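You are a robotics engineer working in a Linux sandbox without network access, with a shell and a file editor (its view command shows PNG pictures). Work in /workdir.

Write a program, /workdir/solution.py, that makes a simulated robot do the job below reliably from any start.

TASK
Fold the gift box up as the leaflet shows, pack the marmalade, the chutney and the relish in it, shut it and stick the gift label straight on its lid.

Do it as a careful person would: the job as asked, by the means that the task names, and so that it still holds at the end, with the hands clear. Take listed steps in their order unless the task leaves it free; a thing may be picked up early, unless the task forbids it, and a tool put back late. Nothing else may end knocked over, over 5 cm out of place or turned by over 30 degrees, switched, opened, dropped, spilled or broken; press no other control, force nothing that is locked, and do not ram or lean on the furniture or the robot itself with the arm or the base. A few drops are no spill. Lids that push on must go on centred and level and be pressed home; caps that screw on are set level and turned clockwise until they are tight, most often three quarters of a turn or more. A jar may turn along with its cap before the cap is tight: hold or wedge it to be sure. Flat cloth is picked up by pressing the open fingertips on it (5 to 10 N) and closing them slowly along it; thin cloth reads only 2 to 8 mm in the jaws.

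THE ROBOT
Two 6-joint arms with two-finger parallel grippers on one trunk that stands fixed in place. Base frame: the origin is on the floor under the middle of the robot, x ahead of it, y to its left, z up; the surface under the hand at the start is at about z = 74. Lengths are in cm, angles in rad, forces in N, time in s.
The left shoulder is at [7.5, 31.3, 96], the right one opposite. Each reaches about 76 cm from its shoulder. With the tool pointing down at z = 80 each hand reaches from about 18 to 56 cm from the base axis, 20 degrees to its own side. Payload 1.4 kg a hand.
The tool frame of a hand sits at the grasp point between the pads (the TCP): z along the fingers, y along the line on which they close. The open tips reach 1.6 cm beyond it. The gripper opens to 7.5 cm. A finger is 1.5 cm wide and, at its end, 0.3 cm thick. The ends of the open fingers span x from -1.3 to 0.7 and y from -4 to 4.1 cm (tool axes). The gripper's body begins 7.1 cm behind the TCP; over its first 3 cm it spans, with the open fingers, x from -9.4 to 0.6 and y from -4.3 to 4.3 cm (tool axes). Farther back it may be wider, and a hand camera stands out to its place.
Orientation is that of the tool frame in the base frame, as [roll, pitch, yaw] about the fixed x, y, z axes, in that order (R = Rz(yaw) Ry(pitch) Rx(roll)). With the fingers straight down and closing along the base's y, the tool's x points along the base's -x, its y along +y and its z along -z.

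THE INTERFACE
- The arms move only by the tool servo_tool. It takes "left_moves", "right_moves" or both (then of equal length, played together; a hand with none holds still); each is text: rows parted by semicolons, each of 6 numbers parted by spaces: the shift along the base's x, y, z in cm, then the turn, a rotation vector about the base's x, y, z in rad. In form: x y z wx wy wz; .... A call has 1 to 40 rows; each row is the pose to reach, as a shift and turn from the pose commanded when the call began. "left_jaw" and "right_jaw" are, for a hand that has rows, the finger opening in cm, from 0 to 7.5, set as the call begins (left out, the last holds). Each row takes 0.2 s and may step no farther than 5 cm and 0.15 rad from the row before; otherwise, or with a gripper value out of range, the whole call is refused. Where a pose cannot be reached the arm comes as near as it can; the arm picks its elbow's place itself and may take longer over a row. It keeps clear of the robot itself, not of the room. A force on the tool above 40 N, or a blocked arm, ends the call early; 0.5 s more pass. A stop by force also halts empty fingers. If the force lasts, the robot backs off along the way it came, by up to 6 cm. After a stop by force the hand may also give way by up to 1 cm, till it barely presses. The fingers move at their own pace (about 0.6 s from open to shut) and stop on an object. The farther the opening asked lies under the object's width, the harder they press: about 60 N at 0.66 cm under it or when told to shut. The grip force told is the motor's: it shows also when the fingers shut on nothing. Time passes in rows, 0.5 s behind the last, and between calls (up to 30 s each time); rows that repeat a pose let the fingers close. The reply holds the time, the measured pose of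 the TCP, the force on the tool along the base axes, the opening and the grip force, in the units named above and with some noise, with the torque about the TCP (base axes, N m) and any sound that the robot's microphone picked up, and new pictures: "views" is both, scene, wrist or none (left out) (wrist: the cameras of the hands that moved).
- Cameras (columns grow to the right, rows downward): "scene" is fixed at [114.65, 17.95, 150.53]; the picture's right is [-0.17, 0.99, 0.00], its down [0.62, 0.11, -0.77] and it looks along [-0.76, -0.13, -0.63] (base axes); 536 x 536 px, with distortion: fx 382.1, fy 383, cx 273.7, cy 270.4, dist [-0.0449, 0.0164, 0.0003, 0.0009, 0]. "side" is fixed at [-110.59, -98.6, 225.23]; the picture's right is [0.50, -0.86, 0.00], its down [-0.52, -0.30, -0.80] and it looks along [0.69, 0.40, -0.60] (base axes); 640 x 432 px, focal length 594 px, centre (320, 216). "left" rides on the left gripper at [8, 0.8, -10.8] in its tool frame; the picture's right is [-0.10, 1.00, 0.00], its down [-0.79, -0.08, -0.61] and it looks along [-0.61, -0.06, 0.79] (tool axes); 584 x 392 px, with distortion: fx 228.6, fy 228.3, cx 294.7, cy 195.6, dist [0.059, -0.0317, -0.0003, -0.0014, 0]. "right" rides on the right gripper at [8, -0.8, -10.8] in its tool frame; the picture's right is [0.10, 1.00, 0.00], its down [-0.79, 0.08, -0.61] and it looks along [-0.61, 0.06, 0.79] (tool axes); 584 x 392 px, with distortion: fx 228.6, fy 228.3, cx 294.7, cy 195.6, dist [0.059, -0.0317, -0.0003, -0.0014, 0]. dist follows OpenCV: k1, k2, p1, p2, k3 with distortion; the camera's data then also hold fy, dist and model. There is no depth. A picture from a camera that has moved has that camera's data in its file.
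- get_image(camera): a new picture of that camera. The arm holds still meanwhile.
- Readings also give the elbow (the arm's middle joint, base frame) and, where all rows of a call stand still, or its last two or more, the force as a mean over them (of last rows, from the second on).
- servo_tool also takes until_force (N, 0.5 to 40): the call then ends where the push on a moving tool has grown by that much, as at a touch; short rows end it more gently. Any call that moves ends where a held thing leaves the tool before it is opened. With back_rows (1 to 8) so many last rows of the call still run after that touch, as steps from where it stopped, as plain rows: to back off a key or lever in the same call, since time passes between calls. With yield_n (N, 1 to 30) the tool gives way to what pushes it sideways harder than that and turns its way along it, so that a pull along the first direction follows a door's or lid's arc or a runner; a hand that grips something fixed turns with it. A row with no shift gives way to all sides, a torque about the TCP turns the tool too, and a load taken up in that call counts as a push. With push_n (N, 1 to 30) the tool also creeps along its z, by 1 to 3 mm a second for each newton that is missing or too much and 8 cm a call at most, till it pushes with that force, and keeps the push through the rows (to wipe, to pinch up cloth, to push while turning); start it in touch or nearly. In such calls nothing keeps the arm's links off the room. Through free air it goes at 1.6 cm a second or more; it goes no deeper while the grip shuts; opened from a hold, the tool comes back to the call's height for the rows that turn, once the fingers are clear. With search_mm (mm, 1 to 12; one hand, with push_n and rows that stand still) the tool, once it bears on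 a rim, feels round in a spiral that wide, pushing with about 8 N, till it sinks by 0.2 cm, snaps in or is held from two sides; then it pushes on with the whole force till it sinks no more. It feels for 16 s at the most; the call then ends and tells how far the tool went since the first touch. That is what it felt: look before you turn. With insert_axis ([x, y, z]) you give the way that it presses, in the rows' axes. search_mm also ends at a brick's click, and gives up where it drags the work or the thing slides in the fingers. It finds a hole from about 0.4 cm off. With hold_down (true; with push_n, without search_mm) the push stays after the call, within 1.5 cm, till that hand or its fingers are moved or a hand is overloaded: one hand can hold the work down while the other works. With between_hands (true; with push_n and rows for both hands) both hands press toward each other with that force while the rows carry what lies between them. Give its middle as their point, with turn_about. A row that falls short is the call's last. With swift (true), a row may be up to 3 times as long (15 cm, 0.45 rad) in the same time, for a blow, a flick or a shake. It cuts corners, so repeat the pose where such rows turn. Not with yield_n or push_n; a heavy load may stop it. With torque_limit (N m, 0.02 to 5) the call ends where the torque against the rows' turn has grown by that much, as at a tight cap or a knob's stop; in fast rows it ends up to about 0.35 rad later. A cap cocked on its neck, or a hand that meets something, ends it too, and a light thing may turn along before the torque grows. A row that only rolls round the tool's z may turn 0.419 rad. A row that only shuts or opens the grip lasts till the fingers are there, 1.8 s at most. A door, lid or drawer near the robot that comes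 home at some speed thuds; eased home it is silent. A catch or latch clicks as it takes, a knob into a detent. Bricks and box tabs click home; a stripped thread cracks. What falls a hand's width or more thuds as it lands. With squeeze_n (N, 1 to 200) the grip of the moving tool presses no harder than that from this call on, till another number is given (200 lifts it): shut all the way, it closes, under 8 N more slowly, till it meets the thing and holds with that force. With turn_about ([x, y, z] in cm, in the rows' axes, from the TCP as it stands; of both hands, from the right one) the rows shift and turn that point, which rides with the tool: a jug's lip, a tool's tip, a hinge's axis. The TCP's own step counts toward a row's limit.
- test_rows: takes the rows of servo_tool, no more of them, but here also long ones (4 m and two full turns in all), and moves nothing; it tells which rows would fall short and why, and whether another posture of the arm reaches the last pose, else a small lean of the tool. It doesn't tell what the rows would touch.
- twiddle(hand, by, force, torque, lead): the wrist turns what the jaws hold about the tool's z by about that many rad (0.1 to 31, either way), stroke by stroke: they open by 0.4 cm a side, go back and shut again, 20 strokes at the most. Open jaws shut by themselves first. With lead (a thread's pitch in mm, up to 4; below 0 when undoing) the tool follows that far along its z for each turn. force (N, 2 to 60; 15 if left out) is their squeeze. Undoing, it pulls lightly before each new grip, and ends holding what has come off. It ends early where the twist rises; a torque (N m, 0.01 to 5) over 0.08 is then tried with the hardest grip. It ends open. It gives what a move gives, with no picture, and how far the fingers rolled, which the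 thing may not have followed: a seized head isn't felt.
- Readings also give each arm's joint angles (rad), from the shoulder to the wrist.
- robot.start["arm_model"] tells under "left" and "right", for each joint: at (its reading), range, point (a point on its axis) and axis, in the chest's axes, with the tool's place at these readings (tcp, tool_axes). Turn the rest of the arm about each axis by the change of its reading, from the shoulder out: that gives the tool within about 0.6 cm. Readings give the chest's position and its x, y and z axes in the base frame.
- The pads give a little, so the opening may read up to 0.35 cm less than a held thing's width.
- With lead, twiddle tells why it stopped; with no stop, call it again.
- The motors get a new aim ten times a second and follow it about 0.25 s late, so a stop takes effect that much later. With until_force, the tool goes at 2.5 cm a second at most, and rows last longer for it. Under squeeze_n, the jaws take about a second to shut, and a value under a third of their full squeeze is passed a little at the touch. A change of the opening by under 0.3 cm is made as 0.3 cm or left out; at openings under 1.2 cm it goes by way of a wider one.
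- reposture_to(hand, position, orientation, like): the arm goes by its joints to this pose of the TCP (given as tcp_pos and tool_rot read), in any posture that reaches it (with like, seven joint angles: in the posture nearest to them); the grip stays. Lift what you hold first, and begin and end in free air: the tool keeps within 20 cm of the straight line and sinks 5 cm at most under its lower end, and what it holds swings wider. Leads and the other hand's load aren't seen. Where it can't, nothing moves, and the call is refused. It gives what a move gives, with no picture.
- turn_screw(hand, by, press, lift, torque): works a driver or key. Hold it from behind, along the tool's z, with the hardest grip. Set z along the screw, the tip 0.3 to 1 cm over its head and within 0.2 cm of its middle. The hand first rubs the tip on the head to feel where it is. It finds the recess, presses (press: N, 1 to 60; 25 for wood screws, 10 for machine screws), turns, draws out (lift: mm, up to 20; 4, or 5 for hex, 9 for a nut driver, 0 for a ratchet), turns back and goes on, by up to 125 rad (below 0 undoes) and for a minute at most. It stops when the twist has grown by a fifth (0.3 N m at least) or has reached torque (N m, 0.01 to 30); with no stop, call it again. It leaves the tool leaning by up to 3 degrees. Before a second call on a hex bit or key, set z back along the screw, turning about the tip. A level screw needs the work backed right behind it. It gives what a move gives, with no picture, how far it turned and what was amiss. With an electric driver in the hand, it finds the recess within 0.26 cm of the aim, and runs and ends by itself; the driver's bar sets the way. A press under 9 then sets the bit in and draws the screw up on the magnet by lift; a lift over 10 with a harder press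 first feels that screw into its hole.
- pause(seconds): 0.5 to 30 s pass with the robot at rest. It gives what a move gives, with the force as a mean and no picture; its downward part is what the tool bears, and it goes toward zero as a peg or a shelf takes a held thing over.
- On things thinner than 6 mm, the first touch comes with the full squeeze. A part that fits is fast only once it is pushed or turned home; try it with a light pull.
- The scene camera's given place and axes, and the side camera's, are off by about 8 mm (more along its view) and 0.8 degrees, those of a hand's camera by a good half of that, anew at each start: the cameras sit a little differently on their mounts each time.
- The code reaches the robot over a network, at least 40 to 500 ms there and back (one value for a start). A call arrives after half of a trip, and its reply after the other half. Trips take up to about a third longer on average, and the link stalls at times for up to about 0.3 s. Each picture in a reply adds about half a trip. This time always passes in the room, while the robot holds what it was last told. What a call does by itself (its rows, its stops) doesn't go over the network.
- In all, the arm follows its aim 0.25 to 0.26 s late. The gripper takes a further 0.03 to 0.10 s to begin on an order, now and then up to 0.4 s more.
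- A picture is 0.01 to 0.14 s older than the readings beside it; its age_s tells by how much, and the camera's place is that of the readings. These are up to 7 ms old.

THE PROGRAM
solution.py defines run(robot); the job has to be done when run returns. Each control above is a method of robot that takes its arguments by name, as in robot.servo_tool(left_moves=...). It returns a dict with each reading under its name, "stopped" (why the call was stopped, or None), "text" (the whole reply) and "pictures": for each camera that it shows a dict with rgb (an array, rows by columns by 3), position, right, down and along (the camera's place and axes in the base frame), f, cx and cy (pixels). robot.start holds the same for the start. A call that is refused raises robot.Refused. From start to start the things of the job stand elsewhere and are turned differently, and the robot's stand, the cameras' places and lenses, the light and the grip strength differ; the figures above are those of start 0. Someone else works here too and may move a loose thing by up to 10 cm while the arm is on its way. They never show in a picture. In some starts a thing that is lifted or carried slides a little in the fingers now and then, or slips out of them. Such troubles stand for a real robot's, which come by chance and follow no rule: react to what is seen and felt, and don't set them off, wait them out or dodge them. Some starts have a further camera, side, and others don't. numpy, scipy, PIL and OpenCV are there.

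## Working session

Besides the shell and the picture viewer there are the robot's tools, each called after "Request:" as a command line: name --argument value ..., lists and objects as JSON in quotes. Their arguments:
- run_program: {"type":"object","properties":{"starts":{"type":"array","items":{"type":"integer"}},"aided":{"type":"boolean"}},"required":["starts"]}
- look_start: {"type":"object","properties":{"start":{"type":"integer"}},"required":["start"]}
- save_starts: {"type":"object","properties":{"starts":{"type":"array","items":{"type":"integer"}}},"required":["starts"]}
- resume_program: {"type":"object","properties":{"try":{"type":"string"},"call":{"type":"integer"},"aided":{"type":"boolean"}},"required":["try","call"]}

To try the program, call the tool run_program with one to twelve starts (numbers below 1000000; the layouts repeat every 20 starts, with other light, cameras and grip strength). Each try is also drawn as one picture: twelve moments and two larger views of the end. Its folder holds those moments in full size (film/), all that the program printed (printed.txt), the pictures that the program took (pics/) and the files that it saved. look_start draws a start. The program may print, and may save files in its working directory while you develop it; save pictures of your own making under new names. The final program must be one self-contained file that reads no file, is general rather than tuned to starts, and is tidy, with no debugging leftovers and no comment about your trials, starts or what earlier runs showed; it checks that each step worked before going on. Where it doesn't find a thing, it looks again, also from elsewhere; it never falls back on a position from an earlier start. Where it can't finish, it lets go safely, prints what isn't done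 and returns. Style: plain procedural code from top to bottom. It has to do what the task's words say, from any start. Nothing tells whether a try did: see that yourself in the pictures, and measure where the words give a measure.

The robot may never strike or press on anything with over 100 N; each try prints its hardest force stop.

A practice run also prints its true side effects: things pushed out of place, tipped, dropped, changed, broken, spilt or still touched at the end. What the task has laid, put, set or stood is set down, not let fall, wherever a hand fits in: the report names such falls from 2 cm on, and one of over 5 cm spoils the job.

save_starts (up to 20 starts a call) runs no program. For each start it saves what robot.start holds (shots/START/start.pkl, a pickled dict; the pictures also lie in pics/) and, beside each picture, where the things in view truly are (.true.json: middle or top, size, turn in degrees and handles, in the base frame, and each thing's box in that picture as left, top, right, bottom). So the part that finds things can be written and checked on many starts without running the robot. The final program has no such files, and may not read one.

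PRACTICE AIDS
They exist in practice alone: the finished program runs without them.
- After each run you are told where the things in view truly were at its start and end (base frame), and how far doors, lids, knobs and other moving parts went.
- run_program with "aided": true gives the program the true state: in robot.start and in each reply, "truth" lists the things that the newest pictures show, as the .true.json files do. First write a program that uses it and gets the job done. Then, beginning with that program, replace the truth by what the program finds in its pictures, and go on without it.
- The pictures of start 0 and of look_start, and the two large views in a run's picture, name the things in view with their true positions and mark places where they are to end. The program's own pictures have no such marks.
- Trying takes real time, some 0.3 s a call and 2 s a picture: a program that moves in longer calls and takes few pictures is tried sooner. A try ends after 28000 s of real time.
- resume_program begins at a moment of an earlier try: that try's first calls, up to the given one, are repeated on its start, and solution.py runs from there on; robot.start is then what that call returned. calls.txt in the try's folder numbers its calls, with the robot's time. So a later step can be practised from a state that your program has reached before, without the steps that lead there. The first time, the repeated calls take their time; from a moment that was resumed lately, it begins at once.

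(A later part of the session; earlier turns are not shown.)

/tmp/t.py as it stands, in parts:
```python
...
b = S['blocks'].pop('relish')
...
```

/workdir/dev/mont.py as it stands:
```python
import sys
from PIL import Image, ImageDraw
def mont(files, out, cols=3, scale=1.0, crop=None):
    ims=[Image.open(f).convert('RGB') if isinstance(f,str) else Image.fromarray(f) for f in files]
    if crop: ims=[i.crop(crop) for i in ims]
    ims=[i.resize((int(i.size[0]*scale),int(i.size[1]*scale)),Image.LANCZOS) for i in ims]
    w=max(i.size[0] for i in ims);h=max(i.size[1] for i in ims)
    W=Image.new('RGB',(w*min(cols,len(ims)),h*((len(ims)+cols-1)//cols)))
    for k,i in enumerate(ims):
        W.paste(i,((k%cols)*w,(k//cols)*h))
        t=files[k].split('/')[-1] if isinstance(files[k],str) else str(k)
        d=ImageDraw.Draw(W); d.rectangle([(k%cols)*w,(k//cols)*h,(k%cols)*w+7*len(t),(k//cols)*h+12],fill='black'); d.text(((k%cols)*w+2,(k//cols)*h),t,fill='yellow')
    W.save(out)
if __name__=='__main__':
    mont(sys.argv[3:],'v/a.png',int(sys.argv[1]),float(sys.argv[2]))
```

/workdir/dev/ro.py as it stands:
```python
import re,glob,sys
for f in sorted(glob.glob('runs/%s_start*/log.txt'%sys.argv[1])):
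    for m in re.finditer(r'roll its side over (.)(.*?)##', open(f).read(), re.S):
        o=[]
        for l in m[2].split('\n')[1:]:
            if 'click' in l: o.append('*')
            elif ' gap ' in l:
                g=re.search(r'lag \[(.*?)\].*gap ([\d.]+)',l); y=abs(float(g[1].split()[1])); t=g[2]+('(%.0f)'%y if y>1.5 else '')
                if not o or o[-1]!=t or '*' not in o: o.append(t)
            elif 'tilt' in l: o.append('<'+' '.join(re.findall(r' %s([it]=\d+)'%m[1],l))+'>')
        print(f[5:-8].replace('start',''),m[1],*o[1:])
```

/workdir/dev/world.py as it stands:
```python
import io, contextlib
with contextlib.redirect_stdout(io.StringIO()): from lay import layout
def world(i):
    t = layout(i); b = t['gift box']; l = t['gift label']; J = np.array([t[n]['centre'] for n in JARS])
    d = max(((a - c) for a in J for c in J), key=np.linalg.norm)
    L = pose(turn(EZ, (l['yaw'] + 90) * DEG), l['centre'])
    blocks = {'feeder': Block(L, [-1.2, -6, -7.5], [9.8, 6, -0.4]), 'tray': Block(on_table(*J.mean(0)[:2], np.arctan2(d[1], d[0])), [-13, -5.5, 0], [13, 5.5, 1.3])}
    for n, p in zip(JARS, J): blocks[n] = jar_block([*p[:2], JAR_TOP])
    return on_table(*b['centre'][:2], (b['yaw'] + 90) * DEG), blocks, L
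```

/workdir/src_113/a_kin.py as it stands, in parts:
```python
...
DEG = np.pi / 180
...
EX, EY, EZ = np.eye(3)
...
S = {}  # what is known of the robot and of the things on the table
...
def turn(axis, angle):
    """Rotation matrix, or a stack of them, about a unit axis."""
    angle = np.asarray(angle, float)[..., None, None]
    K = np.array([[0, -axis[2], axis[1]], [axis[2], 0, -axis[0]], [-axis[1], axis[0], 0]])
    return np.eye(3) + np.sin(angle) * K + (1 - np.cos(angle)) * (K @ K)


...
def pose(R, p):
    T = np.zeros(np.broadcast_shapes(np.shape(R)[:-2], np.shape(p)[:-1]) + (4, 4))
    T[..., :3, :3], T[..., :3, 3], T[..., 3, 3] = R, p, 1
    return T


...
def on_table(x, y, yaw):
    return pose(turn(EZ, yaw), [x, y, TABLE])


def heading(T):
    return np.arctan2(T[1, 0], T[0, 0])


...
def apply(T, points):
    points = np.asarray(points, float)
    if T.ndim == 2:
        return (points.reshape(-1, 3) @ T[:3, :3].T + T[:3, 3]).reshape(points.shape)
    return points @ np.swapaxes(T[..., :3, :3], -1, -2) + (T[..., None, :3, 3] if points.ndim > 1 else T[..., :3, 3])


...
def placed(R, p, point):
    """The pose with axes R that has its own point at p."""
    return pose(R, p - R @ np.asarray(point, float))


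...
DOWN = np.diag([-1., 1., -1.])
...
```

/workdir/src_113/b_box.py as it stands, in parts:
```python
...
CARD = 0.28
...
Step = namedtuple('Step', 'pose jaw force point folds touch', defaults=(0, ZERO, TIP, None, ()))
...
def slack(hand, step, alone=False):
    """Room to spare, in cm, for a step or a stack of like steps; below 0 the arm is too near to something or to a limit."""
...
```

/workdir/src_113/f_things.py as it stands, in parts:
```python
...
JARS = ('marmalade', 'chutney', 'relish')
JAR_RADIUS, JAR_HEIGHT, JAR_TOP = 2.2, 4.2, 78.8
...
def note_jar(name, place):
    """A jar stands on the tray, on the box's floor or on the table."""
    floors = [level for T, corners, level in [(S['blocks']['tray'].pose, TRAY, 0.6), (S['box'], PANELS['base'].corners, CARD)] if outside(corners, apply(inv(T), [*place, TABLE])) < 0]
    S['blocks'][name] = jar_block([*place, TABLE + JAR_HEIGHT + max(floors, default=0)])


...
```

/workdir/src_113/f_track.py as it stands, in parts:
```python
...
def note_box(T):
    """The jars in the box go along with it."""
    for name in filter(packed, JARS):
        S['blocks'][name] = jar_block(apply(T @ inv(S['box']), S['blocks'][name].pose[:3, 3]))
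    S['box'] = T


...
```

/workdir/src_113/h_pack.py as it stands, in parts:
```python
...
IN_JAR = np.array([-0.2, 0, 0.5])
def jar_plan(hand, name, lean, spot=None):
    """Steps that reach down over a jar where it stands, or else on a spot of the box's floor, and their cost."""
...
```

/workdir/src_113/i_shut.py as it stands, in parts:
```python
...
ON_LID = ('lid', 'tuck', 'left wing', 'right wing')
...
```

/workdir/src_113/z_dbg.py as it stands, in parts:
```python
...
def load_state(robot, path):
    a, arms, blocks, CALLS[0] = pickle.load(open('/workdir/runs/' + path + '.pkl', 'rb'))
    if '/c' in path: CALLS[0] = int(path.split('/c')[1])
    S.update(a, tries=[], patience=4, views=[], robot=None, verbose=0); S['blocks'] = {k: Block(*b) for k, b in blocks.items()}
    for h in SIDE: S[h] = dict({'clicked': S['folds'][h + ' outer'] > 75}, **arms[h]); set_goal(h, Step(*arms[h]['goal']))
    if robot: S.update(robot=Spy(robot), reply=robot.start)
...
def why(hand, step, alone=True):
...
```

```bash
cd /workdir && cat src/f_things.py src/d_cam.py; cat dev/o.py; cat lg; cat dr; cat dev/dry2.py
```

```text
# ---------------------------------------------------------------- the things round the box

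JARS = ('marmalade', 'chutney', 'relish')
JAR_RADIUS, JAR_HEIGHT, JAR_TOP = 2.2, 4.2, 78.8
TRAY = rectangle(-13, 13, 5.5)
LABEL, LABEL_LEVEL = rectangle(-4.25, 4.25, 3), 81.5  # its frame lies in its middle, with x toward the top of its lettering


def find_leaflet(views):
    shapes = [(rectangle(-2.5, 2, 27), -1), (rectangle(0, 2, 21), 1)]
    return match(views, 'leaflet', shapes, TABLE, S['box'][:2, 3] + [38, 0], 28, np.arange(-45, 46, 2) * DEG)


def find_tray(views):
    shapes = [(rectangle(-16, 16, 8.5), -1), (TRAY, 1), (rectangle(-10, 10, 2), 0)]
    return match(views, 'tray', shapes, TABLE + 0.8, (45, 0), 70, np.arange(0, 180, 3) * DEG)


def find_feeder(views):
    shapes = [(rectangle(-1, 9.5, 5.8), -0.6), (LABEL, 1)]
    return match(views, 'feeder', shapes, LABEL_LEVEL, (45, 0), 75, np.arange(0, 360, 6) * DEG)


def find_jar(views, name, around, spread):
    """The lid must have the jar's colour, and what lies round the jar must not."""
    foot = np.r_[around, JAR_TOP - JAR_HEIGHT]
    leans = [(view.pose[:2, 3] - around) * JAR_HEIGHT / (view.pose[2, 3] - foot[2]) for view in views]
    shapes = [(disc(3.4), -1), (hull(np.r_[disc(JAR_RADIUS), disc(2, np.mean(leans, 0))]), 0), (disc(JAR_RADIUS), 1)]
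    return match(views, name, shapes, JAR_TOP, around, spread, [0], 0.1)


def find_label(views, near):
    shapes = [(LABEL + 0.6 * np.sign(LABEL), -1), (LABEL, 1), (LABEL - 0.9 * np.sign(LABEL), 0)]
    return match(views, 'label', shapes, near[2, 3], near[:2, 3], 2, heading(near) + np.arange(-18, 18.1, 0.75) * DEG, 0.05)


def jar_block(place):
    return Block(shift(place), [-2, -2, -JAR_HEIGHT], [2, 2, 0])


def in_box(point):
    return outside(PANELS['base'].corners, apply(inv(S['box']), point)) < -1


def packed(name):
    return in_box(S['blocks'][name].pose[:3, 3])


def note_jar(name, place):
    """A jar stands on the tray, on the box's floor or on the table."""
    floors = [level for T, corners, level in [(S['blocks']['tray'].pose, TRAY, 0.6), (S['box'], PANELS['base'].corners, CARD)] if outside(corners, apply(inv(T), [*place, TABLE])) < 0]
    S['blocks'][name] = jar_block([*place, TABLE + JAR_HEIGHT + max(floors, default=0)])


def note_tray(tray):
    S['blocks']['tray'] = Block(tray, [-13.5, -6, -1], [13.5, 6, 0.5])


def note_label(label):
    S['blocks']['feeder'] = Block(label, [-1.2, -6, -7.5], [9.8, 6, -0.4])


def seek_jar(hand, name):
    """Looks from above for a jar, from farther off too if need be, and for the tray and the other jars."""
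    top, views = S['blocks'][name].pose[:3, 3], []
    for away, spread in [([-2, 0, 23], 13), ([-8, 8 * SIDE[hand], 34], 25), ([2, -10 * SIDE[hand], 34], 35)]:
        views.append(look_at(hand, top, away))
        tray, fit = find_tray(views); log('tray', fit, (tray - S['blocks']['tray'].pose)[:2, 3])
        if fit > 0.5:
            note_tray(tray)
        found = {jar: find_jar(views, jar, S['blocks'][jar].pose[:2, 3], spread) for jar in JARS if not packed(jar)}
        log('jars', *[(jar[0], seen[:2, 3] - TRUTH[jar]['centre'][:2] if jar in TRUTH else '', round(fit, 2)) for jar, (seen, fit) in found.items()])
        for jar, (seen, fit) in found.items():
            if fit > 0.5:
                note_jar(jar, seen[:2, 3])
        if found[name][1] > 0.5:
            return
    raise Trouble('the %s is not to be found' % name)


def find_things():
    """Finds the blank and what stands round it, with further looks over the table as long as something is in doubt."""
    views = calibrate_arms() + calibrate_cameras()
    for aside in (0, 35, 20):
        if aside:
            views += [look_at(hand, S['box'][:3, 3] + [12, s * aside, 0], [-10, 0, 36]) for hand, s in SIDE.items()]
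        (leaflet, tray, label), fits = zip(find_leaflet(views), find_tray(views), find_feeder(views)); log('things', np.array(fits))
        if np.greater(fits, [0.45, 0.36, 0.55]).all():
            break
    check(fits[1] > 0.25 and fits[2] > 0.4, 'the jars or the label are not to be found')
    S.update(seen=card_state(), blocks={'leaflet': Block(leaflet @ pose(turn(EY, 26 * DEG), ZERO), [-0.5, -22, 0], [16, 22, 32])})
    note_tray(tray)
    note_label(label)
    for name in JARS:
        note_jar(name, find_jar(views, name, tray[:2, 3], 12)[0][:2, 3])
    seek_jar('left' if tray[1, 3] > 0 else 'right', JARS[1])
    feet = [(S['box'], OUTLINE), (leaflet, rectangle(0, 10, 21)), (tray, TRAY), (label, rectangle(-1, 9.5, 5.8))]
    S['table'] = hull(np.concatenate([corners @ T[:2, :2].T + T[:2, 3] for T, corners in feet]))


# ---------------------------------------------------------------- cameras

View = namedtuple('View', 'rgb pose lens dist name clear')  # clear is 0 where the robot may be in the picture, else 1
PLATFORM = np.array(balls(range(-5, 16, 4), range(-42, 43, 3), [83.5], 3.6, 0) + balls([0], [0], range(88, 170, 4), 5, 0))[:, :4]


def camera_pose(picture):
    return pose(np.array([picture['right'], picture['down'], picture['along']]).T, picture['position'])


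def view_of(name, picture):
    """A picture with the best known pose of its camera."""
    lens = np.array([[picture['f'], 0, picture['cx']], [0, picture.get('fy', picture['f']), picture['cy']], [0, 0, 1]])
    T = where(name) @ S[name]['mount'] if name in SIDE else S['cameras'][name]
    view = View(np.asarray(picture['rgb']), T, lens, np.array(picture.get('dist', np.zeros(5)), float), name, np.ones(np.shape(picture['rgb'])[:2], np.float32))
    parts = [PLATFORM]
    for hand in SIDE:
        q = true_angles(hand)
        parts += [np.c_[body(hand, q, opening(hand)), RADII + 0.25], np.linspace([6, 30 * SIDE[hand], 92, 7], [*links(hand, q)[2][:3, 3], 6], 8)]
    parts = np.concatenate(parts)
    for pixel, (x, y, depth), radius in zip(project(view, parts[:, :3]), apply(inv(T), parts[:, :3]), parts[:, 3]):
        if depth > 1.5 * radius:
            size = picture['f'] * radius / depth * np.array([np.linalg.norm([x, y, depth]) / depth, 1]) + 2
            cv2.ellipse(view.clear, pixel.round().astype(int).tolist(), size.astype(int).tolist(), np.arctan2(y, x) / DEG, 0, 360, 0, -1)
    return view


def look(name):
    return view_of(name, S['robot'].get_image(camera=name)['pictures'][name])


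def project(view, points):
    x, y, z = np.moveaxis(apply(inv(view.pose), points), -1, 0)
    x, y = x / np.maximum(z, 0.01), y / np.maximum(z, 0.01)
    k1, k2, p1, p2, k3 = view.dist
    r2 = np.minimum(x * x + y * y, 2.6)
    scale = 1 + k1 * r2 + k2 * r2 ** 2 + k3 * r2 ** 3
    bent = np.stack([x * scale + 2 * p1 * x * y + p2 * (r2 + 2 * x * x), y * scale + p1 * (r2 + 2 * y * y) + 2 * p2 * x * y], -1)
    return np.where((x * x + y * y < 9)[..., None], bent * np.diag(view.lens)[:2] + view.lens[:2, 2], -999)


def rays(view, pixels):
    straight = cv2.undistortPoints(np.reshape(pixels, (-1, 1, 2)).astype(float), view.lens, view.dist)[:, 0]
    return np.c_[straight, np.ones(len(straight))] @ view.pose[:3, :3].T


def on_level(view, pixels, z):
    way = rays(view, pixels)
    return view.pose[:3, 3] + way * (z - view.pose[2, 3]) / way[:, 2:]


def in_picture(view, pixels, border=3):
    return ((pixels > border) & (pixels < np.array(view.rgb.shape[1::-1]) - border)).all(-1)


def sample(image, pixels):
    """An image's values at an array of places, rows by columns by 2."""
    return cv2.remap(image, (pixels - 0.5).astype(np.float32), None, cv2.INTER_LINEAR, borderMode=cv2.BORDER_REPLICATE)

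"""offline helpers for the new code base: exec(open('dev/o.py').read())"""
import sys, json, glob, pickle
sys.path.insert(0, '/workdir/dev')
from mont import mont
from PIL import Image
import solution as s
from solution import *
def start(i): return pickle.load(open(f'/workdir/shots/{i}/start.pkl', 'rb'))
def read_pose(r, h): return pose(Rotation.from_euler('xyz', r[h + '_tool_rot']).as_matrix(), r[h + '_tcp_pos'])
def file_view(f):
    p = json.load(open(f[:-3] + 'json')); p['rgb'] = np.array(Image.open(f).convert('RGB')); name = f[:-4].split('_')[-1]
    if name in SIDE:
        st = start(0); C = camera_pose(p); C[:3, :3] = rotvec(logrot(C[:3, :3]))
        S['reply'][name + '_joint angles'] = np.insert(ik(name, C @ inv(inv(read_pose(st, name)) @ camera_pose(st['pictures'][name])))[0], 2, 0)
    else: S.setdefault('cameras', {}).setdefault(name, camera_pose(p))
    return view_of(name, p)
def wire(im, v, pts, k=1, col=(0, 255, 0)):
    pts = np.r_[pts, pts[:1]]
    for a, b in zip(pts, pts[1:]):
        uv = project(v, np.linspace(a, b, 12)); uv = uv[uv[:, 0] > -900] * k - .5
        if len(uv) > 1: cv2.polylines(im, [np.round(uv * 16).astype(np.int32)], False, col, 1, cv2.LINE_AA, 4)
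def overlay(v, k=1, changes=None):
    im = cv2.resize(v.rgb, None, fx=k, fy=k, interpolation=cv2.INTER_CUBIC)
    for n, T in panel_frames(changes).items(): wire(im, v, apply(T, np.c_[PANELS[n].corners, [CARD] * len(PANELS[n].corners)]), k)
    return im
def records(run):
    f = open(f'/workdir/runs/{run}/views.pkl', 'rb'); out = []
    while True:
        try: r = pickle.load(f)
        except EOFError: return out
        v = r['view']; r['view'] = View(cv2.imdecode(v[0], 1), *v[1:5], cv2.imdecode(v[5], 0).astype(np.float32)); out.append(r)
class Still:
    Refused = KeyError
    def __init__(self, st): self.start = st
    def reposture_to(self, **kw): return self.start
def start_views(i):
    st = start(i); begin(Still(st)); return [view_of(*it) for it in st['pictures'].items()]
def calibrated(i):
    """run 098's views with the poses of the present calibration"""
    start_views(i); R = records(f'098_start{i}'); S['box'] = R[0]['box']; ss = {h: [] for h in SIDE}; last = {h: motor_angles(h) for h in SIDE}; out = []
    for r in R:
        h = r['view'].name
        if h in SIDE:
            q = r['q'][h]; S[h]['swung'] = np.sign(q[0] - last[h][0]); last[h] = q; r['t'] = q + unread(h, q); g = not r['tag'] and sight_blank(r['view'])
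            if g: ss[h].append((r['t'], *g))
    solve_arms(ss)
    for r in R:
        v = r['view']; h = v.name
        out.append((r['tag'], tuple(v._replace(pose=fk(h, r['t'] + S[h]['offset']) @ S[h]['mount'] if h in SIDE else S['box'] @ sight_blank(v)[0]))))
    return out
def surveys(run):
    """groups of records taken together"""
    out = []
    for r in records(run):
        if r['tag'] in ('<listcomp>', 'survey'):
            if out and out[-1][-1]['call'] == r['call'] - 1: out[-1].append(r)
            else: out.append([r])
    return out
def around(v, box, im=None, k=1, size=(440, 330), half=27):
    im = v.rgb if im is None else im; c = project(v, apply(box, [5, 0, 3])) * k; d = np.linalg.norm(v.pose[:3, 3] - box[:3, 3]); sc = size[0] / (2 * half * v.lens[0, 0] / d * k)
    if v.name in SIDE: return cv2.resize(im, size, interpolation=cv2.INTER_AREA)
    return cv2.warpAffine(im, np.array([[sc, 0, size[0] / 2 - sc * c[0]], [0, sc, size[1] / 2 - sc * c[1]]]), size, flags=cv2.INTER_CUBIC)
#!/bin/bash
grep -v 'unseen\|tight:' /workdir/runs/$1_start$2/log.txt | sed -E 's/ +/ /g; s/\[ /[/g; s/(\([-0-9. ]+z[-+0-9]+ x[-+0-9]+\)) \(.*/\1/' | cut -c1-${3:-170}
#!/bin/bash
cd /workdir; export OMP_NUM_THREADS=1; timeout 570 python3 dev/dry.py $1 > /tmp/a 2>&1 & timeout 570 python3 dev/dry.py $2 > /tmp/b 2>&1; wait; cat /tmp/a /tmp/b | sed -E 's/ \[[-0-9 ]+\] /m/g; s/[pj]\.[lr];//g; s/_[a-z]*\././g; s/there is no room on the table to go on//; s/e\.([lr]);/\1;/g' | cut -c1-300
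import sys; sys.path.insert(0, '/workdir')
args = sys.argv[1:]; __name__ = 'x'
exec(open('dev/dry.py').read())
for a in args:
    load_state(None, a); NOTES[:] = ['x x']; t = time.time(); e = 'OK'
    try: main()
    except Trouble as x: e = 'FAIL %s / %s' % (x, S['why'])
    print(a, e, '%.0fs' % (time.time() - t), ';'.join(' '.join(n.split()) for n in NOTES[1:9]), flush=True)
```

```bash
cd /workdir && ./lg 113 43 | tail -25; ls runs/113_start43 | tail -8; cat /tmp/t.py
```

```text
716 glance 0.49 [-0.26 -0. ]
717 put at [1.99 -4.85 2.22] lag [0.31 -0.08 0.04] rot [-0. -0. 0.] F [-2. 2. 6.] gap 4.28 54.2
727 ## > q0.53 46 -10 -9 (0.1 -0.0 -0) 
727 seat marmalade 0.76161116 [2.32 -4.72 4.8 ] [1.7 -5.1 2.4]
727 ## 1487s pack_jar l chutney
729 tray 0.6339981 [-0.5 0. ]
729 jars ('c', array([-0.2, 0. ]), np.float32(0.85)) ('r', array([-0.1, -0. ]), np.float32(0.9))
729 move a jar l 0.72 (-20.1 30.8 4.2 z+3-2-8 x-6+5-4)
732 jar at [-19.96 30.86 2.34] lag [-0.15 -0.08 0.07] rot [0. 0. 0.] F [-1. -1. 3.] gap 4.28 56.5
733 move a jar l -0.08 (-0.5 -0.1 3.9 z+3-1-8 x-8+3-4)
737 glance 0.50 [-0.24 0.02]
738 put at [-0.7 0.01 2.13] lag [0.25 -0.11 -0.03] rot [-0. -0. -0.] F [-4. 3. 7.] gap 4.28 56.2
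748 ## > q0.52 46 -10 -9 (0.0 -0.0 0) 
748 seat chutney 0.11932952 [-2.68 -3.36 4.8 ] [-0.68 -0.27 2.4 ]
748 no room: the right hand has no room to move a jar
755 ## > q0.53 46 -10 -9 (-0.0 0.1 0) 
755 seat relish 0.0 [-30.26 24.36 4.8 ] [-27.65 27.8 2.7 ]
755 no room: the right hand has no room to move a jar
762 ## > q0.52 46 -10 -9 (-0.0 -0.0 -0) 
762 seat relish 0.0 [-30.26 24.4 4.8 ] [-27.65 27.84 2.7 ]
762 no room: the right hand has no room to move a jar
769 ## > q0.54 46 -10 -9 (-0.0 0.0 -0) 
769 seat relish 0.0 [-30.27 24.35 4.8 ] [-27.66 27.79 2.7 ]
769 no room: the right hand has no room to move a jar
771 {'reposture_to': (84, 150), 'servo_tool': (391, 3360), 'left': (71, 112), 'right': (71, 117), 'scene': (90, 171), 'side': (64, 96)}
calls.txt
film
film.png
log.txt
pics
printed.txt
solution.py
views.pkl
import sys; sys.path.insert(0, '/workdir')
exec(open('dev/o.py').read())
load_state(None, '113_start43/c748'); print(S['blocks']['relish'].pose[:3, 3])
b = S['blocks'].pop('relish')
for h in SIDE:
  for lean in (-12, 0, 12, 24, 32, 38, 45, 55):
    P = [[Step(placed(R, b.pose[:3, 3] + z * EZ, IN_JAR), 7.5) for z in (4, -1.3)] for R in turn(EZ, np.arange(0, 360, 10) * DEG) @ turn(EY, -lean * DEG) @ DOWN]
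    sp = np.array([[slack(h, x, True) for x in p] for p in P]); k = sp.min(1).argmax(); print(h[0], lean, k * 10, why(h, P[k][sp[k].argmin()]), end='; ')
```

```bash
cd /workdir && ls runs/113_start43 | grep c7; sed -i 's/c748/c744/' /tmp/t.py; OMP_NUM_THREADS=1 python3 /tmp/t.py; echo; python3 - <<'E'
exec(open('dev/o.py').read())
load_state(None,'113_start43/c744'); print({k:b.pose[:3,3].round(1) for k,b in S['blocks'].items()}, heading(S['blocks']['tray'].pose)/DEG, S['left']['offset']/DEG, S['right']['offset']/DEG)
E
```

```text
c701.pkl
c723.pkl
c744.pkl
c751.pkl
c758.pkl
c765.pkl
[22.7 21.6 78.8]
l -12 20 tray#0 0.85; l 0 350 tray#0 0.85; l 12 30 trunk#63 -1.20; l 24 270 trunk#42 -1.85; l 32 270 trunk#42 -1.85; l 38 250 trunk#36 -1.69; l 45 250 limit[-0.   0.3  2.5  0.7  0.9 -2.1]#0 -1.35; l 55 270 trunk#41 -1.85; r -12 330 limit[1.2 1.3 0.5 1.4 1.3 1.7]#0 -0.36; r 0 320 trunk#43 0.53; r 12 30 limit[1.3 1.3 0.2 1.4 1.7 0.8]#0 -2.84; r 24 140 trunk#14 -2.41; r 32 140 trunk#14 -1.58; r 38 140 trunk#14 -0.93; r 45 150 trunk#14 0.49; r 55 150 table#63 0.35; 
{'leaflet': array([65. , -5.9, 74. ]), 'tray': array([30.5, 24. , 74.8]), 'feeder': array([ 49.5, -38.5,  81.5]), 'relish': array([22.7, 21.6, 78.8]), 'marmalade': array([ 47.5, -15.2,  78.5]), 'chutney': array([ 45.5, -10.1,  78.5])} 14.999999999999998 [ 0.19  0.1  -0.04 -1.95  2.19 -0.17] [-0.48 -0.42  0.14  6.1  -1.23  0.95]
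```

View /workdir/runs/113_start43/film.png

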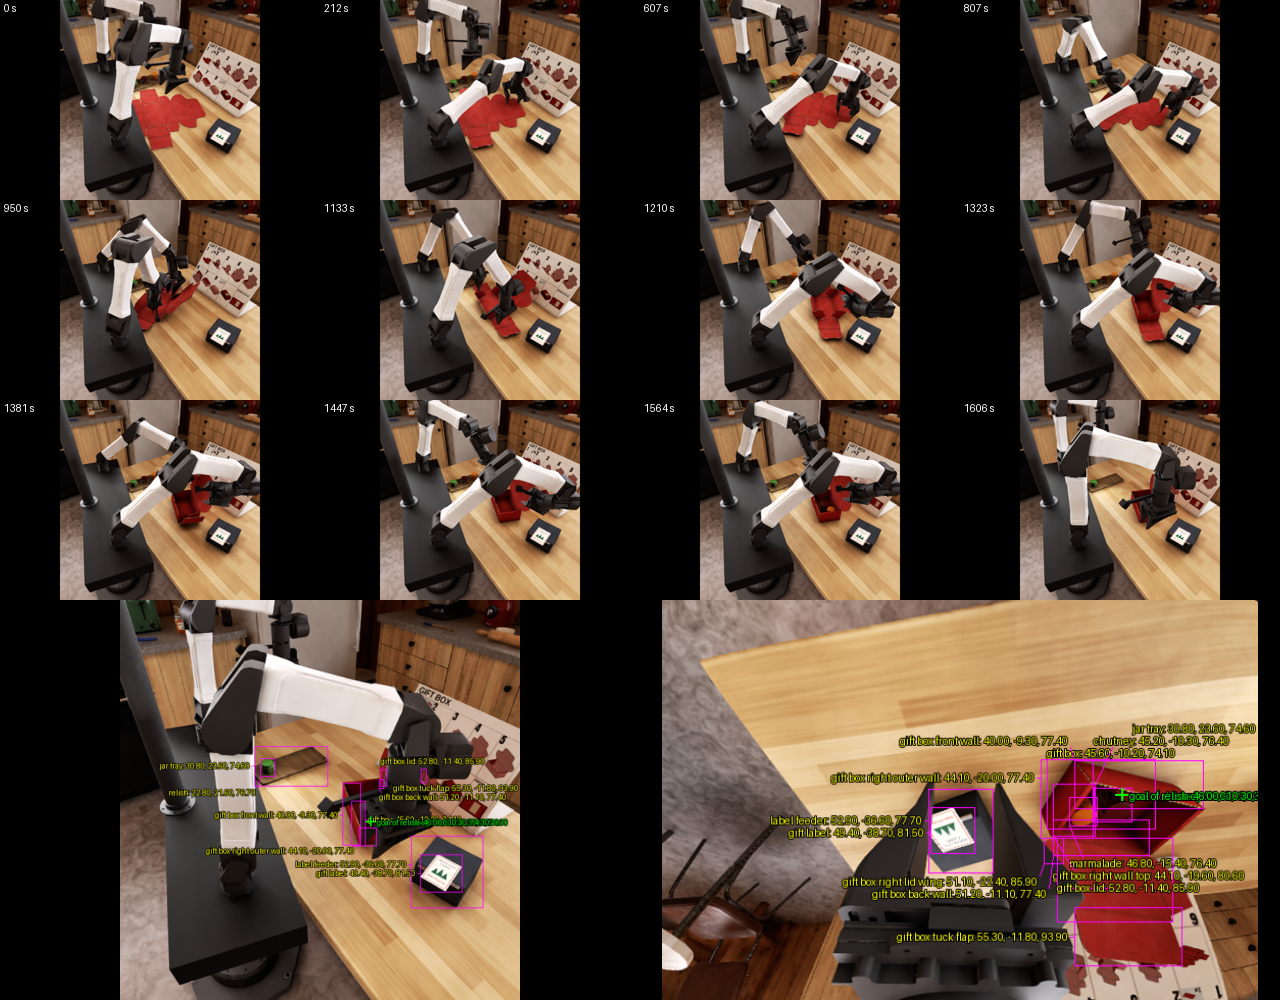

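```bash
cd /workdir && cat dev/dry.py; cat > /tmp/t.py <<'E'
import sys; sys.path.insert(0, '/workdir')
exec(open('dev/o.py').read())
for i in range(20):
    T = {}
    for f in glob.glob(f'shots/{i}/pics/*.true.json') + glob.glob(f'shots/{i}/*.true.json'):
        j = json.load(open(f)); j = j if isinstance(j, list) else j.get('things', j)
        for t in j: T[t['name']] = t
    print(i, [tuple(np.round(T[n]['centre'][:2]).astype(int).tolist()) for n in JARS if n in T], end='; ')
print()
load_state(None, '113_start43/c744'); print({k: round(v) for k, v in S['folds'].items() if k in ON_LID})
for spots, spot in [([(1.7, -4.7), (1.7, 4.7)], (-0.7, 0)), ([(1.7, -4.7), (-0.7, 0)], (1.7, 4.7)), ([(-0.7, -4.7), (1.7, 0)], (-0.7, 4.7)), ([(-0.7, -4.7), (-0.7, -4.7)], (1.7, 0))]:
    for n, p in zip(JARS, spots): note_jar(n, apply(S['box'], [*p, 0])[:2])
    for lean in (-12, 0, 6, 12, 24):
        try: c = jar_plan('left', 'relish', lean, spot)[1]
        except Trouble: c = 99
        print(spot, lean, '%.1f' % c, end='; ')
    print()
E
OMP_NUM_THREADS=1 python3 /tmp/t.py
```

```text
# kinematic dry run of the whole job on layouts
import sys; sys.path.insert(0, '/workdir')
exec(open('dev/o.py').read()); exec(open('dev/world.py').read())
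import time
def setup(i):
    vs = start_views(i); B, blocks, L = world(i); S['box'] = B
    s.calibrate_arms = lambda: [v._replace(pose=B @ g[0]) for v in vs for g in [sight_blank(v)] if g]; s.calibrate_cameras = list; s.seek_jar = lambda *a: 0; s.look_at = lambda *a: s.calibrate_arms()[0]
    S['robot'] = None; find_things(); NOTES.clear(); survey()
s.label_on_lid = lambda: np.eye(4) if NOTES[-1].startswith('move_label') else None
_w = s.work
def w(jobs):
    _w(jobs)
    for n in NAMES[1:]: S['folds'][n] = np.float64(S['folds'][n])
    for n in PANELS: S['most'][n] = max(S['most'][n], S['folds'][n])
    if not any(map(locked, SIDE)):
        for n, a in (('front', 63), ('back', 52)):
            if S['folds'][n] > a: S['folds'][n] = (S['folds'][n] + a) / 2
    if len(NOTES) > 45: raise Trouble('loop')
s.work = w
if __name__ == '__main__':
  for i in map(int, sys.argv[1:]):
    setup(i); t = time.time(); e = 'OK'
    try: main()
    except Trouble as x: e = 'FAIL %s / %s' % (x, S['why']); save_state('runs/dry%d' % i)
    print(i, e, '%.0fs' % (time.time() - t), ';'.join(' '.join(n.split())[4:].replace('c0.8 ', '') if n[:4] == 'move' else n if n[0] == 'T' else n.split()[0][:7].replace('pinch_u', 'p').replace('fold_ea', 'e').replace('pack_ja', 'j') + '.' + n.split()[1] for n in NOTES), flush=True)
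0 [(44, 37), (47, 29), (50, 22)]; 1 [(47, 34), (41, 28), (34, 23)]; 2 [(30, 15), (34, 22), (38, 30)]; 3 [(39, 26), (31, 24), (23, 22)]; 4 [(37, 34), (36, 26), (34, 18)]; 5 [(29, 40), (35, 46), (42, 51)]; 6 [(40, 32), (48, 32), (56, 34)]; 7 [(64, 24), (55, 24), (47, 23)]; 8 [(49, 30), (56, 26), (63, 22)]; 9 [(44, 28), (39, 34), (34, 41)]; 10 [(51, 47), (47, 39), (44, 32)]; 11 [(34, 32), (43, 33), (51, 33)]; 12 [(47, 37), (39, 38), (31, 39)]; 13 [(60, 27), (59, 19), (58, 11)]; 14 [(30, 24), (35, 30), (40, 37)]; 15 [(51, 4), (57, 10), (62, 17)]; 16 [(30, 33), (35, 26), (40, 20)]; 17 [(57, 11), (50, 16), (44, 21)]; 18 [(65, 7), (57, 7), (49, 6)]; 19 [(25, 40), (32, 37), (40, 33)]; 
{'lid': -16, 'tuck': 0, 'left wing': 0, 'right wing': 0}
(-0.7, 0) -12 99.0; (-0.7, 0) 0 99.0; (-0.7, 0) 6 99.0; (-0.7, 0) 12 99.0; (-0.7, 0) 24 3.1; 
(1.7, 4.7) -12 99.0; (1.7, 4.7) 0 99.0; (1.7, 4.7) 6 99.0; (1.7, 4.7) 12 99.0; (1.7, 4.7) 24 99.0; 
(-0.7, 4.7) -12 99.0; (-0.7, 4.7) 0 99.0; (-0.7, 4.7) 6 99.0; (-0.7, 4.7) 12 99.0; (-0.7, 4.7) 24 2.6; 
(1.7, 0) -12 99.0; (1.7, 0) 0 99.0; (1.7, 0) 6 99.0; (1.7, 0) 12 99.0; (1.7, 0) 24 99.0; 
```

```bash
cd /workdir && cat > /tmp/t.py <<'E'
import sys; sys.path.insert(0, '/workdir')
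exec(open('dev/o.py').read())
load_state(None, '113_start43/c744'); note_box(on_table(38, 5, 0))
for spots, spot in [([(1.7, -4.7), (1.7, 4.7)], (-0.7, 0)), ([(1.7, -4.7), (-0.7, 0)], (1.7, 4.7)), ([(-0.7, -4.7), (1.7, 0)], (-0.7, 4.7)), ([(-0.7, -4.7), (-0.7, -4.7)], (1.7, 0))]:
    for n, p in zip(JARS, spots): note_jar(n, apply(S['box'], [*p, 0])[:2])
    top = apply(S['box'], [*spot, CARD + JAR_HEIGHT]); h = 'left'
    for lean in (-12, 0, 6, 12, 24):
        P = [[Step(placed(R, top + z * EZ, IN_JAR), 5.2) for z in (7, .5, -1.3)] for R in turn(EZ, np.arange(0, 360, 10) * DEG) @ turn(EY, -lean * DEG) @ DOWN]
        sp = np.array([[slack(h, x, True) for x in p] for p in P]); k = sp.min(1).argmax(); print(spot, lean, k * 10, why(h, P[k][sp[k].argmin()]), end='; ')
    print()
E
OMP_NUM_THREADS=1 python3 /tmp/t.py
```

```text
(-0.7, 0) -12 270 right top#18 -0.82; (-0.7, 0) 0 270 tuck#67 -0.21; (-0.7, 0) 6 270 tuck#67 -0.12; (-0.7, 0) 12 270 front#35 -0.10; (-0.7, 0) 24 270 front#35 -0.13; 
(1.7, 4.7) -12 250 front#36 -0.72; (1.7, 4.7) 0 240 left wing#63 -1.13; (1.7, 4.7) 6 220 left wing#63 -1.86; (1.7, 4.7) 12 210 tuck#67 -2.82; (1.7, 4.7) 24 0 lid#18 -1.29; 
(-0.7, 4.7) -12 270 lid#67 -0.85; (-0.7, 4.7) 0 270 tuck#67 -0.57; (-0.7, 4.7) 6 260 front#33 -0.43; (-0.7, 4.7) 12 260 tuck#67 -0.44; (-0.7, 4.7) 24 280 front#35 -0.32; 
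(1.7, 0) -12 250 right top#14 -1.02; (1.7, 0) 0 240 lid#63 -1.13; (1.7, 0) 6 250 tuck#67 -1.82; (1.7, 0) 12 210 tuck#67 -2.47; (1.7, 0) 24 0 lid#18 -1.29; 
```

```bash
cd /workdir && ./lg 113 29 130 | tail -22 | head -14; echo; ./lg 113 32 150 | tail -26; echo; ./lg 113 37 190 | grep -n '##\|!!' | sed -n '28,70p'
```

```text
672 at [-4.23 2.13 7.43] lag [-0.78 -0.13 -0.82] rot [-0. 2. -1.] F [0. 0. 3.] gap 4.58 2.1
673 38 5 3 (0.0 -0.1 -1) lid=69(42) ri=102(90) rt=78(90) tuck=115(85) tilt 0
675 at [-0.66 2.16 6.42] lag [-0.29 -0.16 0.22] rot [-0. 1. -0.] F [-0. 0. 7.] gap 7.24 1.4
676 38 5 4 (-0.1 -0.0 -1) lid=91(42) ri=102(90) rt=78(90) tilt 0
685 ## > q0.53 38 5 4 (-0.2 -0.0 -1) 
685 labelled -0.061351392 [-1.96 -3.87 6.62] -16.5
685 ## 1377s move_label l 
685 ## 1377s TROUBLE the left hand finds no free way
692 ## > q0.54 38 5 4 (0.0 -0.0 -0) 
692 labelled -0.07557349 [-1.75 -0.53 6.62] 0.7500000000000002
692 ## 1413s move_label l 
692 ## 1413s TROUBLE the left hand finds no free way
699 ## > q0.56 38 5 4 (0.0 0.0 0) 
699 labelled -0.07010255 [-1.74 -0.43 6.62] -6.0

605 ## > q0.55 41 -0 5 (0.3 -0.1 2) lid=-8(0) tuck=37(61)
605 ## 1326s crease_flaps l 
605 fold its wing l 1.68 (5.5 9.8 12.8 z-0-9-2 x-1+2-9)
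609 glance 0.51 [-0.11 0.02]
611 clamp at [6.43 6.44 12.86] lag [0.12 -0.22 -0.1 ] rot [-0. -2. -0.] F [-2. 1. 1.] gap 0.55 24.9
611 push 0 r 0.60 (6.0 1.1 21.3 z+2+5-7 x-9+1-2)
619 at [3.38 0.8 16.91] lag [-0.22 0.2 -0.41] rot [-0. 1. -0.] F [0. -0. 6.] gap 0.0 37.4
620 42 -0 7 (0.0 -0.3 2) li=102(90) lt=78(90) rt=77(90) tuck=115(37) tilt 0
631 ## > q0.51 42 -0 7 (0.1 -0.3 1) tuck=45(61)
631 ## 1377s crease_flaps l 
631 fold its wing l 1.68 (5.8 9.8 13.8 z-0-9-2 x-1+2-9)
635 glance 0.53 [-0.07 0.04]
637 clamp at [6.77 6.48 13.83] lag [0.1 -0.26 -0.11] rot [0. -2. -0.] F [-2. 2. 0.] gap 0.55 25.5
637 push 0 r 0.60 (5.8 1.1 21.1 z+2+5-7 x-9-0-3)
645 at [3.47 0.66 17.4 ] lag [-0.06 0.34 -0.89] rot [0. 1. -0.] F [-2. -4. 10.] gap 0.0 37.3
646 42 -0 7 (0.2 -0.2 0) li=102(90) lt=78(90) rt=77(90) tuck=111(45) tilt 1
657 ## > q0.52 42 -1 7 (0.3 -0.2 0) tuck=46(61)
657 ## 1429s crease_flaps l 
657 fold its wing l 1.23 (5.8 9.8 13.9 z-0-9-1 x-2+1-9)
661 glance 0.53 [0.02 0.05]
663 clamp at [6.61 6.25 13.87] lag [0.25 -0.03 -0.15] rot [0. -1. 1.] F [-4. 3. 2.] gap 0.55 24.8
663 push 0 r 0.60 (5.5 1.2 21.1 z-1+7-5 x+3-5-7)
671 at [3.03 1.2 17.28] lag [0.32 -0.2 -0.61] rot [-1. -1. -0.] F [-2. 0. 8.] gap 0.0 37.4
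672 42 -1 8 (-0.3 -0.2 1) li=102(90) lt=78(90) rt=77(90) tuck=115(46) tilt 0
683 ## > q0.53 42 -1 7 (-0.2 -0.2 1) tuck=48(61)
683 {'reposture_to': (62, 119), 'servo_tool': (385, 3628), 'left': (62, 95), 'right': (52, 97), 'scene': (75, 189), 'side': (47, 82)}

106:322 ## > q0.61 38 -12 -1 (0.2 -0.1 0) lbe=86(81) lid=-25(-21) rbe=97(90)
114:331 !! heard: click, click
118:343 ## > q0.59 38 -13 -0 (-0.0 -0.8 1) back=87(91) rbe=90(97)
119:343 ## 668s raise_side r 
125:366 ## > q0.59 38 -13 -0 (0.0 -0.0 0) ri=37(12) ro=36(39)
126:366 ## 713s close_side r 
130:378 ## > q0.58 38 -13 -0 (-0.1 -0.1 0) 
165:425 ## > q0.58 41 -12 -1 (2.6 1.3 -1) rfe=86(90) ri=66(90) ro=53(90) rt=43(90) TRUE lt=82
166:425 ## 838s close_side r 
170:437 ## > q0.61 41 -12 -1 (-0.0 -0.0 -0) rfe=79(86)
205:486 ## > q0.16 42 -14 -1 (1.7 -1.5 0) back=82(88) lw=-9(0) lid=35(-21) rbe=82(89) rfe=83(79) ri=62(90) ro=75(90) rt=32(90) rw=9(-0) tuck=52(-0) TRUE front=74 ro=52 ri=77 lt=42 li=57 rw=0 off
206:493 ## > q0.20 42 -11 -2 (1.5 1.0 -0) back=70(88) lo=96(90) lid=127(-21) rbe=101(89) rfe=91(79) ri=68(90) ro=99(90) rt=39(90) rw=39(-0) tuck=44(-0) TRUE ro=52 rbe=85 li=57 lid=-23 rw=0 tuck=
207:500 ## > q0.18 42 -11 -1 (1.7 1.2 0) back=69(88) lo=100(90) lw=9(0) lid=118(-21) rbe=97(89) rfe=83(79) ri=74(90) ro=96(90) rt=51(90) tuck=110(-0) TRUE ro=52 ri=58 rbe=85 lo=43 lt=42 li=57 of
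208:507 ## > q0.44 43 -11 -1 (2.1 0.8 -0) back=59(88) front=82(89) lo=85(90) lid=-15(-21) rbe=94(89) rfe=105(79) ri=97(90) ro=96(90) rt=101(90) TRUE rfe=86 ro=52 rt=39 ri=70 rbe=85 lo=43 lt=42 l
210:514 ## > q0.52 43 -11 -2 (0.2 0.0 -0) lo=97(90) rbe=99(94) ro=100(96) rt=107(101) TRUE rfe=86 ro=52 rt=39 ri=70 rbe=85 lo=43 lt=42 li=57 off -0.4 0.1 -0.5
212:521 ## > q0.52 43 -11 -2 (0.3 -0.0 0) ri=93(98) rt=90(107) TRUE rfe=86 ro=52 rt=39 ri=70 rbe=85 lo=43 lt=42 li=57
214:528 ## > q0.54 43 -11 -2 (0.1 -0.0 -0) TRUE rfe=86 ro=52 rt=39 ri=70 rbe=85 lt=42 li=57
```

```bash
cd /workdir && ./lg 113 37 150 | sed -n '119,146p;160,164p'; python3 dev/ro.py 113 2>&1 | cut -c1-200 | head -40; for k in 26 28 29 35 36 38 40 42 44; do ./lg 113 $k 200 | grep -A14 'crease_flaps' | grep -o 'tuck=[0-9]*([-0-9]*)' | tr '\n' ' '; echo; done
```

```text
343 ## 668s raise_side r 
343 raise its side r 0.79 (-4.7 -22.5 2.4 z+6-0-7 x-0+9-0)
343 hold l 0.50 (0.0 0.9 0.4 z+1-5-7 x-2+7-5)
347 glance 0.56 [0.06 0.01] [0.03 0.15]
353 at [-3.92 -12.49 11.42] lag [-0.63 0.1 -0.54] rot [0. 2. -0.] F [3. -0. -1.] gap 5.52 0.0
354 38 -13 0 (-0.1 -0.1 0) li=98(90) lt=82(90) rfe=87(91) ri=42(12) ro=59(0) rt=7(0) tilt 0
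366 ## > q0.59 38 -13 -0 (0.0 -0.0 0) ri=37(12) ro=36(39)
366 ## 713s close_side r 
366 take the box l 1.92 (-2.0 9.5 3.4 z+2-0-9 x-9-0-2)
370 glance 0.58 [-0.05 0.06]
372 wall at [-1.93 9.37 3.27] lag [-0.07 0.12 0.17] rot [0. 1. 0.] F [-0. -0. 2.] gap 0.88 37.2
378 ## > q0.58 38 -13 -0 (-0.1 -0.1 0) 
378 roll its side over r 1.08 (0.0 -13.8 6.3 z+4+6-6 x-8+3-3)
381 at [-0.13 -10.01 3.41] lag [0.13 -0.21 0.23] rot [-1. -0. 0.] F [-2. -3. 3.] gap 4.44 0.4
382 38 -14 0 (-0.1 -0.2 0) li=99(90) lt=82(90) ri=119(37) ro=90(35) rt=14(0) tilt 0
383 at [-0.06 -9.94 3.49] lag [0.06 -0.02 0.35] rot [-0. -0. -0.] F [0. 2. -4.] gap 0.88 40.8
387 at [-0.09 -10.05 5.61] lag [0.09 -0.12 0.03] rot [-0. -0. 0.] F [-1. 0. -3.] gap 1.44 1.2
388 at [0.09 -10.15 5.72] lag [-0.09 0.19 -0.08] rot [1. 0. 0.] F [2. 2. -2.] gap 0.8 55.1
389 at [1.41 -6.58 5.34] lag [-1.41 -3.38 0. ] rot [-11. 2. 1.] F [-4. -4. 10.] gap 0.92 55.4
390 at [3.23 -3.58 5.31] lag [-3.23 -6.38 0.03] rot [-19. 7. 1.] F [-5. -5. 13.] gap 1.24 55.9
391 at [0.12 -9.86 5.63] lag [-0.12 -0.31 0.01] rot [-0. 0. -1.] F [5. 1. -1.] gap 1.4 1.0
392 at [-0.19 -9.99 5.52] lag [0.19 0.03 0.12] rot [0. -0. 0.] F [4. 2. 0.] gap 0.8 56.0
393 at [1.7 -6.21 5.45] lag [-1.7 -3.75 -0.11] rot [-12. 3. 1.] F [-4. -5. 10.] gap 0.92 55.8
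394 at [3.82 -3.11 5.57] lag [-3.82 -6.85 -0.23] rot [-20. 8. 1.] F [-5. -4. 13.] gap 1.16 56.7
395 at [0. -9.95 5.58] lag [-0. -0.22 0.06] rot [-0. -0. -1.] F [3. 2. -1.] gap 1.38 1.0
396 at [0.11 -10. 5.64] lag [-0.11 0.04 0. ] rot [0. 0. 0.] F [3. 2. 1.] gap 0.84 34.1
397 at [1.7 -6.38 5.5 ] lag [-1.7 -3.58 -0.16] rot [-12. 3. 1.] F [-4. -5. 11.] gap 0.94 55.2
398 at [3.87 -3.43 5.45] lag [-3.87 -6.53 -0.11] rot [-19. 8. 1.] F [-5. -3. 12.] gap 1.2 56.2
412 at [0.06 -9.93 5.61] lag [-0.06 -0.03 0.03] rot [0. 0. 0.] F [3. 1. -1.] gap 0.82 56.3
413 at [1.69 -6.57 5.43] lag [-1.69 -3.39 -0.09] rot [-11. 4. 1.] F [-4. -4. 9.] gap 0.96 56.1
414 at [4.03 -3.55 5.7 ] lag [-4.03 -6.41 -0.36] rot [-19. 9. 1.] F [-5. -4. 13.] gap 1.12 56.3
414 at [4.03 -3.55 5.7 ] lag [-4.03 -6.41 -0.36] rot [-19. 9. 1.] F [-5. -4. 13.] gap 1.12 56.3
415 45 -7 -3 (7.0 6.7 -3) li=98(90) ri=110(37) ro=90(35) rt=70(0) tilt 6
113_26 l <i=41 t=90> 1.82 1.58 1.48 1.31 * 1.64 <i=98 t=83>
113_26 r <i=45 t=87> 1.73 1.2 1.18 0.97(3) * 1.52(4) <i=86 t=94>
113_28 l <i=37 t=91> 1.73 1.54 1.4 1.59 1.92 1.32 0.89 * 1.11 1.27 <i=86 t=94>
113_28 r <i=44 t=89> 1.89 1.59 1.46 1.43(3) 1.32(5) * 1.4 0.86 1.13(2) 1.43(2) <i=86 t=94>
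113_29 l <i=73 t=63> 0.84 1.4 0.88 * 1.19 1.47 <i=86 t=94>
113_29 r <i=114 t=19> 0.88 1.44 0.8 0.88(4) 1.12(6) 1.44 0.8 0.91(3) * 1.4(4) <i=100 t=80>
113_32 l <i=110 t=22> 0.97 1.4 0.9 1.25 1.56 1.4 0.82 1.25 1.52 1.44 0.82 1.25 * 1.52 <i=100 t=81>
113_32 r <i=123 t=18> 0.82 1.44 0.86 0.9(3) 0.9(6) 1.44 0.82 0.86(3) 0.94(6) 1.4 0.82 0.9(4) 0.94(6) 1.4 0.82 0.9(3) 1.29(5) 1.4 0.86 0.9(4) 0.94(7) 1.36 0.82 0.94(3) * 1.4(5) <i=100 t=80>
113_35 l <i=30 t=97> 1.78 1.61 1.47 1.57 1.89 1.44 0.88 * 1.26 1.54 <i=86 t=94>
113_35 r <i=37 t=94> 1.85 1.54 1.4 1.44(3) * 1.61(4) <i=95 t=85>
113_36 l <i=72 t=65> 0.86 1.44 0.86 1.21 * 1.52 <i=99 t=81>
113_36 r <i=43 t=91> 1.91 1.17 1.13 0.94(3) * 1.44(3) <i=86 t=94>
113_37 l <i=35 t=98> 1.72 1.48 1.32 1.4 * 1.42 <i=101 t=80>
113_37 r <i=119 t=14> 0.88 1.44 0.8 0.92(3) 1.24(6) 1.4 0.8 0.92(4) 1.16(7) 1.38 0.84 0.94(4) 1.2(7) 1.44 0.84 0.94(4) 1.2(6) 1.4 0.84 0.96(3) 1.04(7) 1.42 0.84 0.96(3) 1.32(6) 1.4 0.82 0.96(3) 1.12(6
113_37 r <i=90 t=49> 0.84 1.44 0.84 0.92(3) 1.16(6) 1.38 0.84 0.96(4) 1.14(7) 1.38 0.84 0.92(4) 1.1(7) 1.42 0.84 0.94(3) 1.2(6) 1.4 0.84 0.94(4) 1.16(6) 1.4 0.84 0.98(3) 1.46(4) 1.4 0.84 0.98(3) 1.48(
113_38 l <i=40 t=90> 1.75 1.61 1.4 1.47 1.68 1.4 0.88 * 1.23 1.44 <i=86 t=94>
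113_38 r <i=38 t=96> 1.78 1.47 1.23 * 0.94(3) 1.54(4) <i=86 t=94>
113_40 l <i=121 t=11> 0.94 1.4 0.95 1.17 1.34 1.44 0.85 1.25 1.5 1.23 0.82 1.23 1.43 1.39 0.85 1.23 * 1.5 <i=100 t=80>
113_40 r <i=46 t=87> 1.92 1.5 1.33 1.27(3) * 1.5(4) <i=92 t=88>
113_42 r <i=36 t=97> 1.8 1.5 1.32 * 1.22 1.58 <i=98 t=82>
113_42 l <i=34 t=99> 1.87 1.48 1.27 0.94(2) * 1.24(3) <i=92 t=88>
113_43 l <i=38 t=93> 1.83 1.64 1.45 1.51 1.76 1.43 0.86 * 1.2 1.51 <i=86 t=94>
113_43 r <i=37 t=97> 1.95 1.43 0.92 * 1.03(3) 1.53(4) <i=86 t=94>
113_44 l <i=117 t=17> 0.86 1.53 0.86 1.28 * 1.62 <i=93 t=87>
113_44 r <i=118 t=15> 0.86 1.45 0.8 0.92(4) 1.22(7) 1.43 0.84 0.92(4) 1.13(7) 1.36 0.84 0.92(4) 1.22(7) 1.41 0.84 0.94(4) 1.05(7) 1.34 0.82 0.97(3) * 1.43(5) <i=100 t=80>
tuck=115(-0) tuck=48(61) tuck=112(48) tuck=52(61) tuck=81(52) 
tuck=115(-0) 
tuck=24(-4) tuck=9(61) tuck=113(9) tuck=42(61) tuck=115(42) tuck=49(61) tuck=82(49) 
tuck=96(-0) tuck=30(61) tuck=115(30) tuck=50(61) tuck=80(50) 
tuck=109(-3) tuck=33(61) tuck=115(33) tuck=55(61) tuck=79(55) 
tuck=115(0) tuck=49(61) 
tuck=115(-0) tuck=49(61) 
tuck=5(-0) tuck=8(61) tuck=115(8) tuck=55(61) tuck=79(55) 
tuck=115(-6) tuck=51(61) tuck=85(51) 
```

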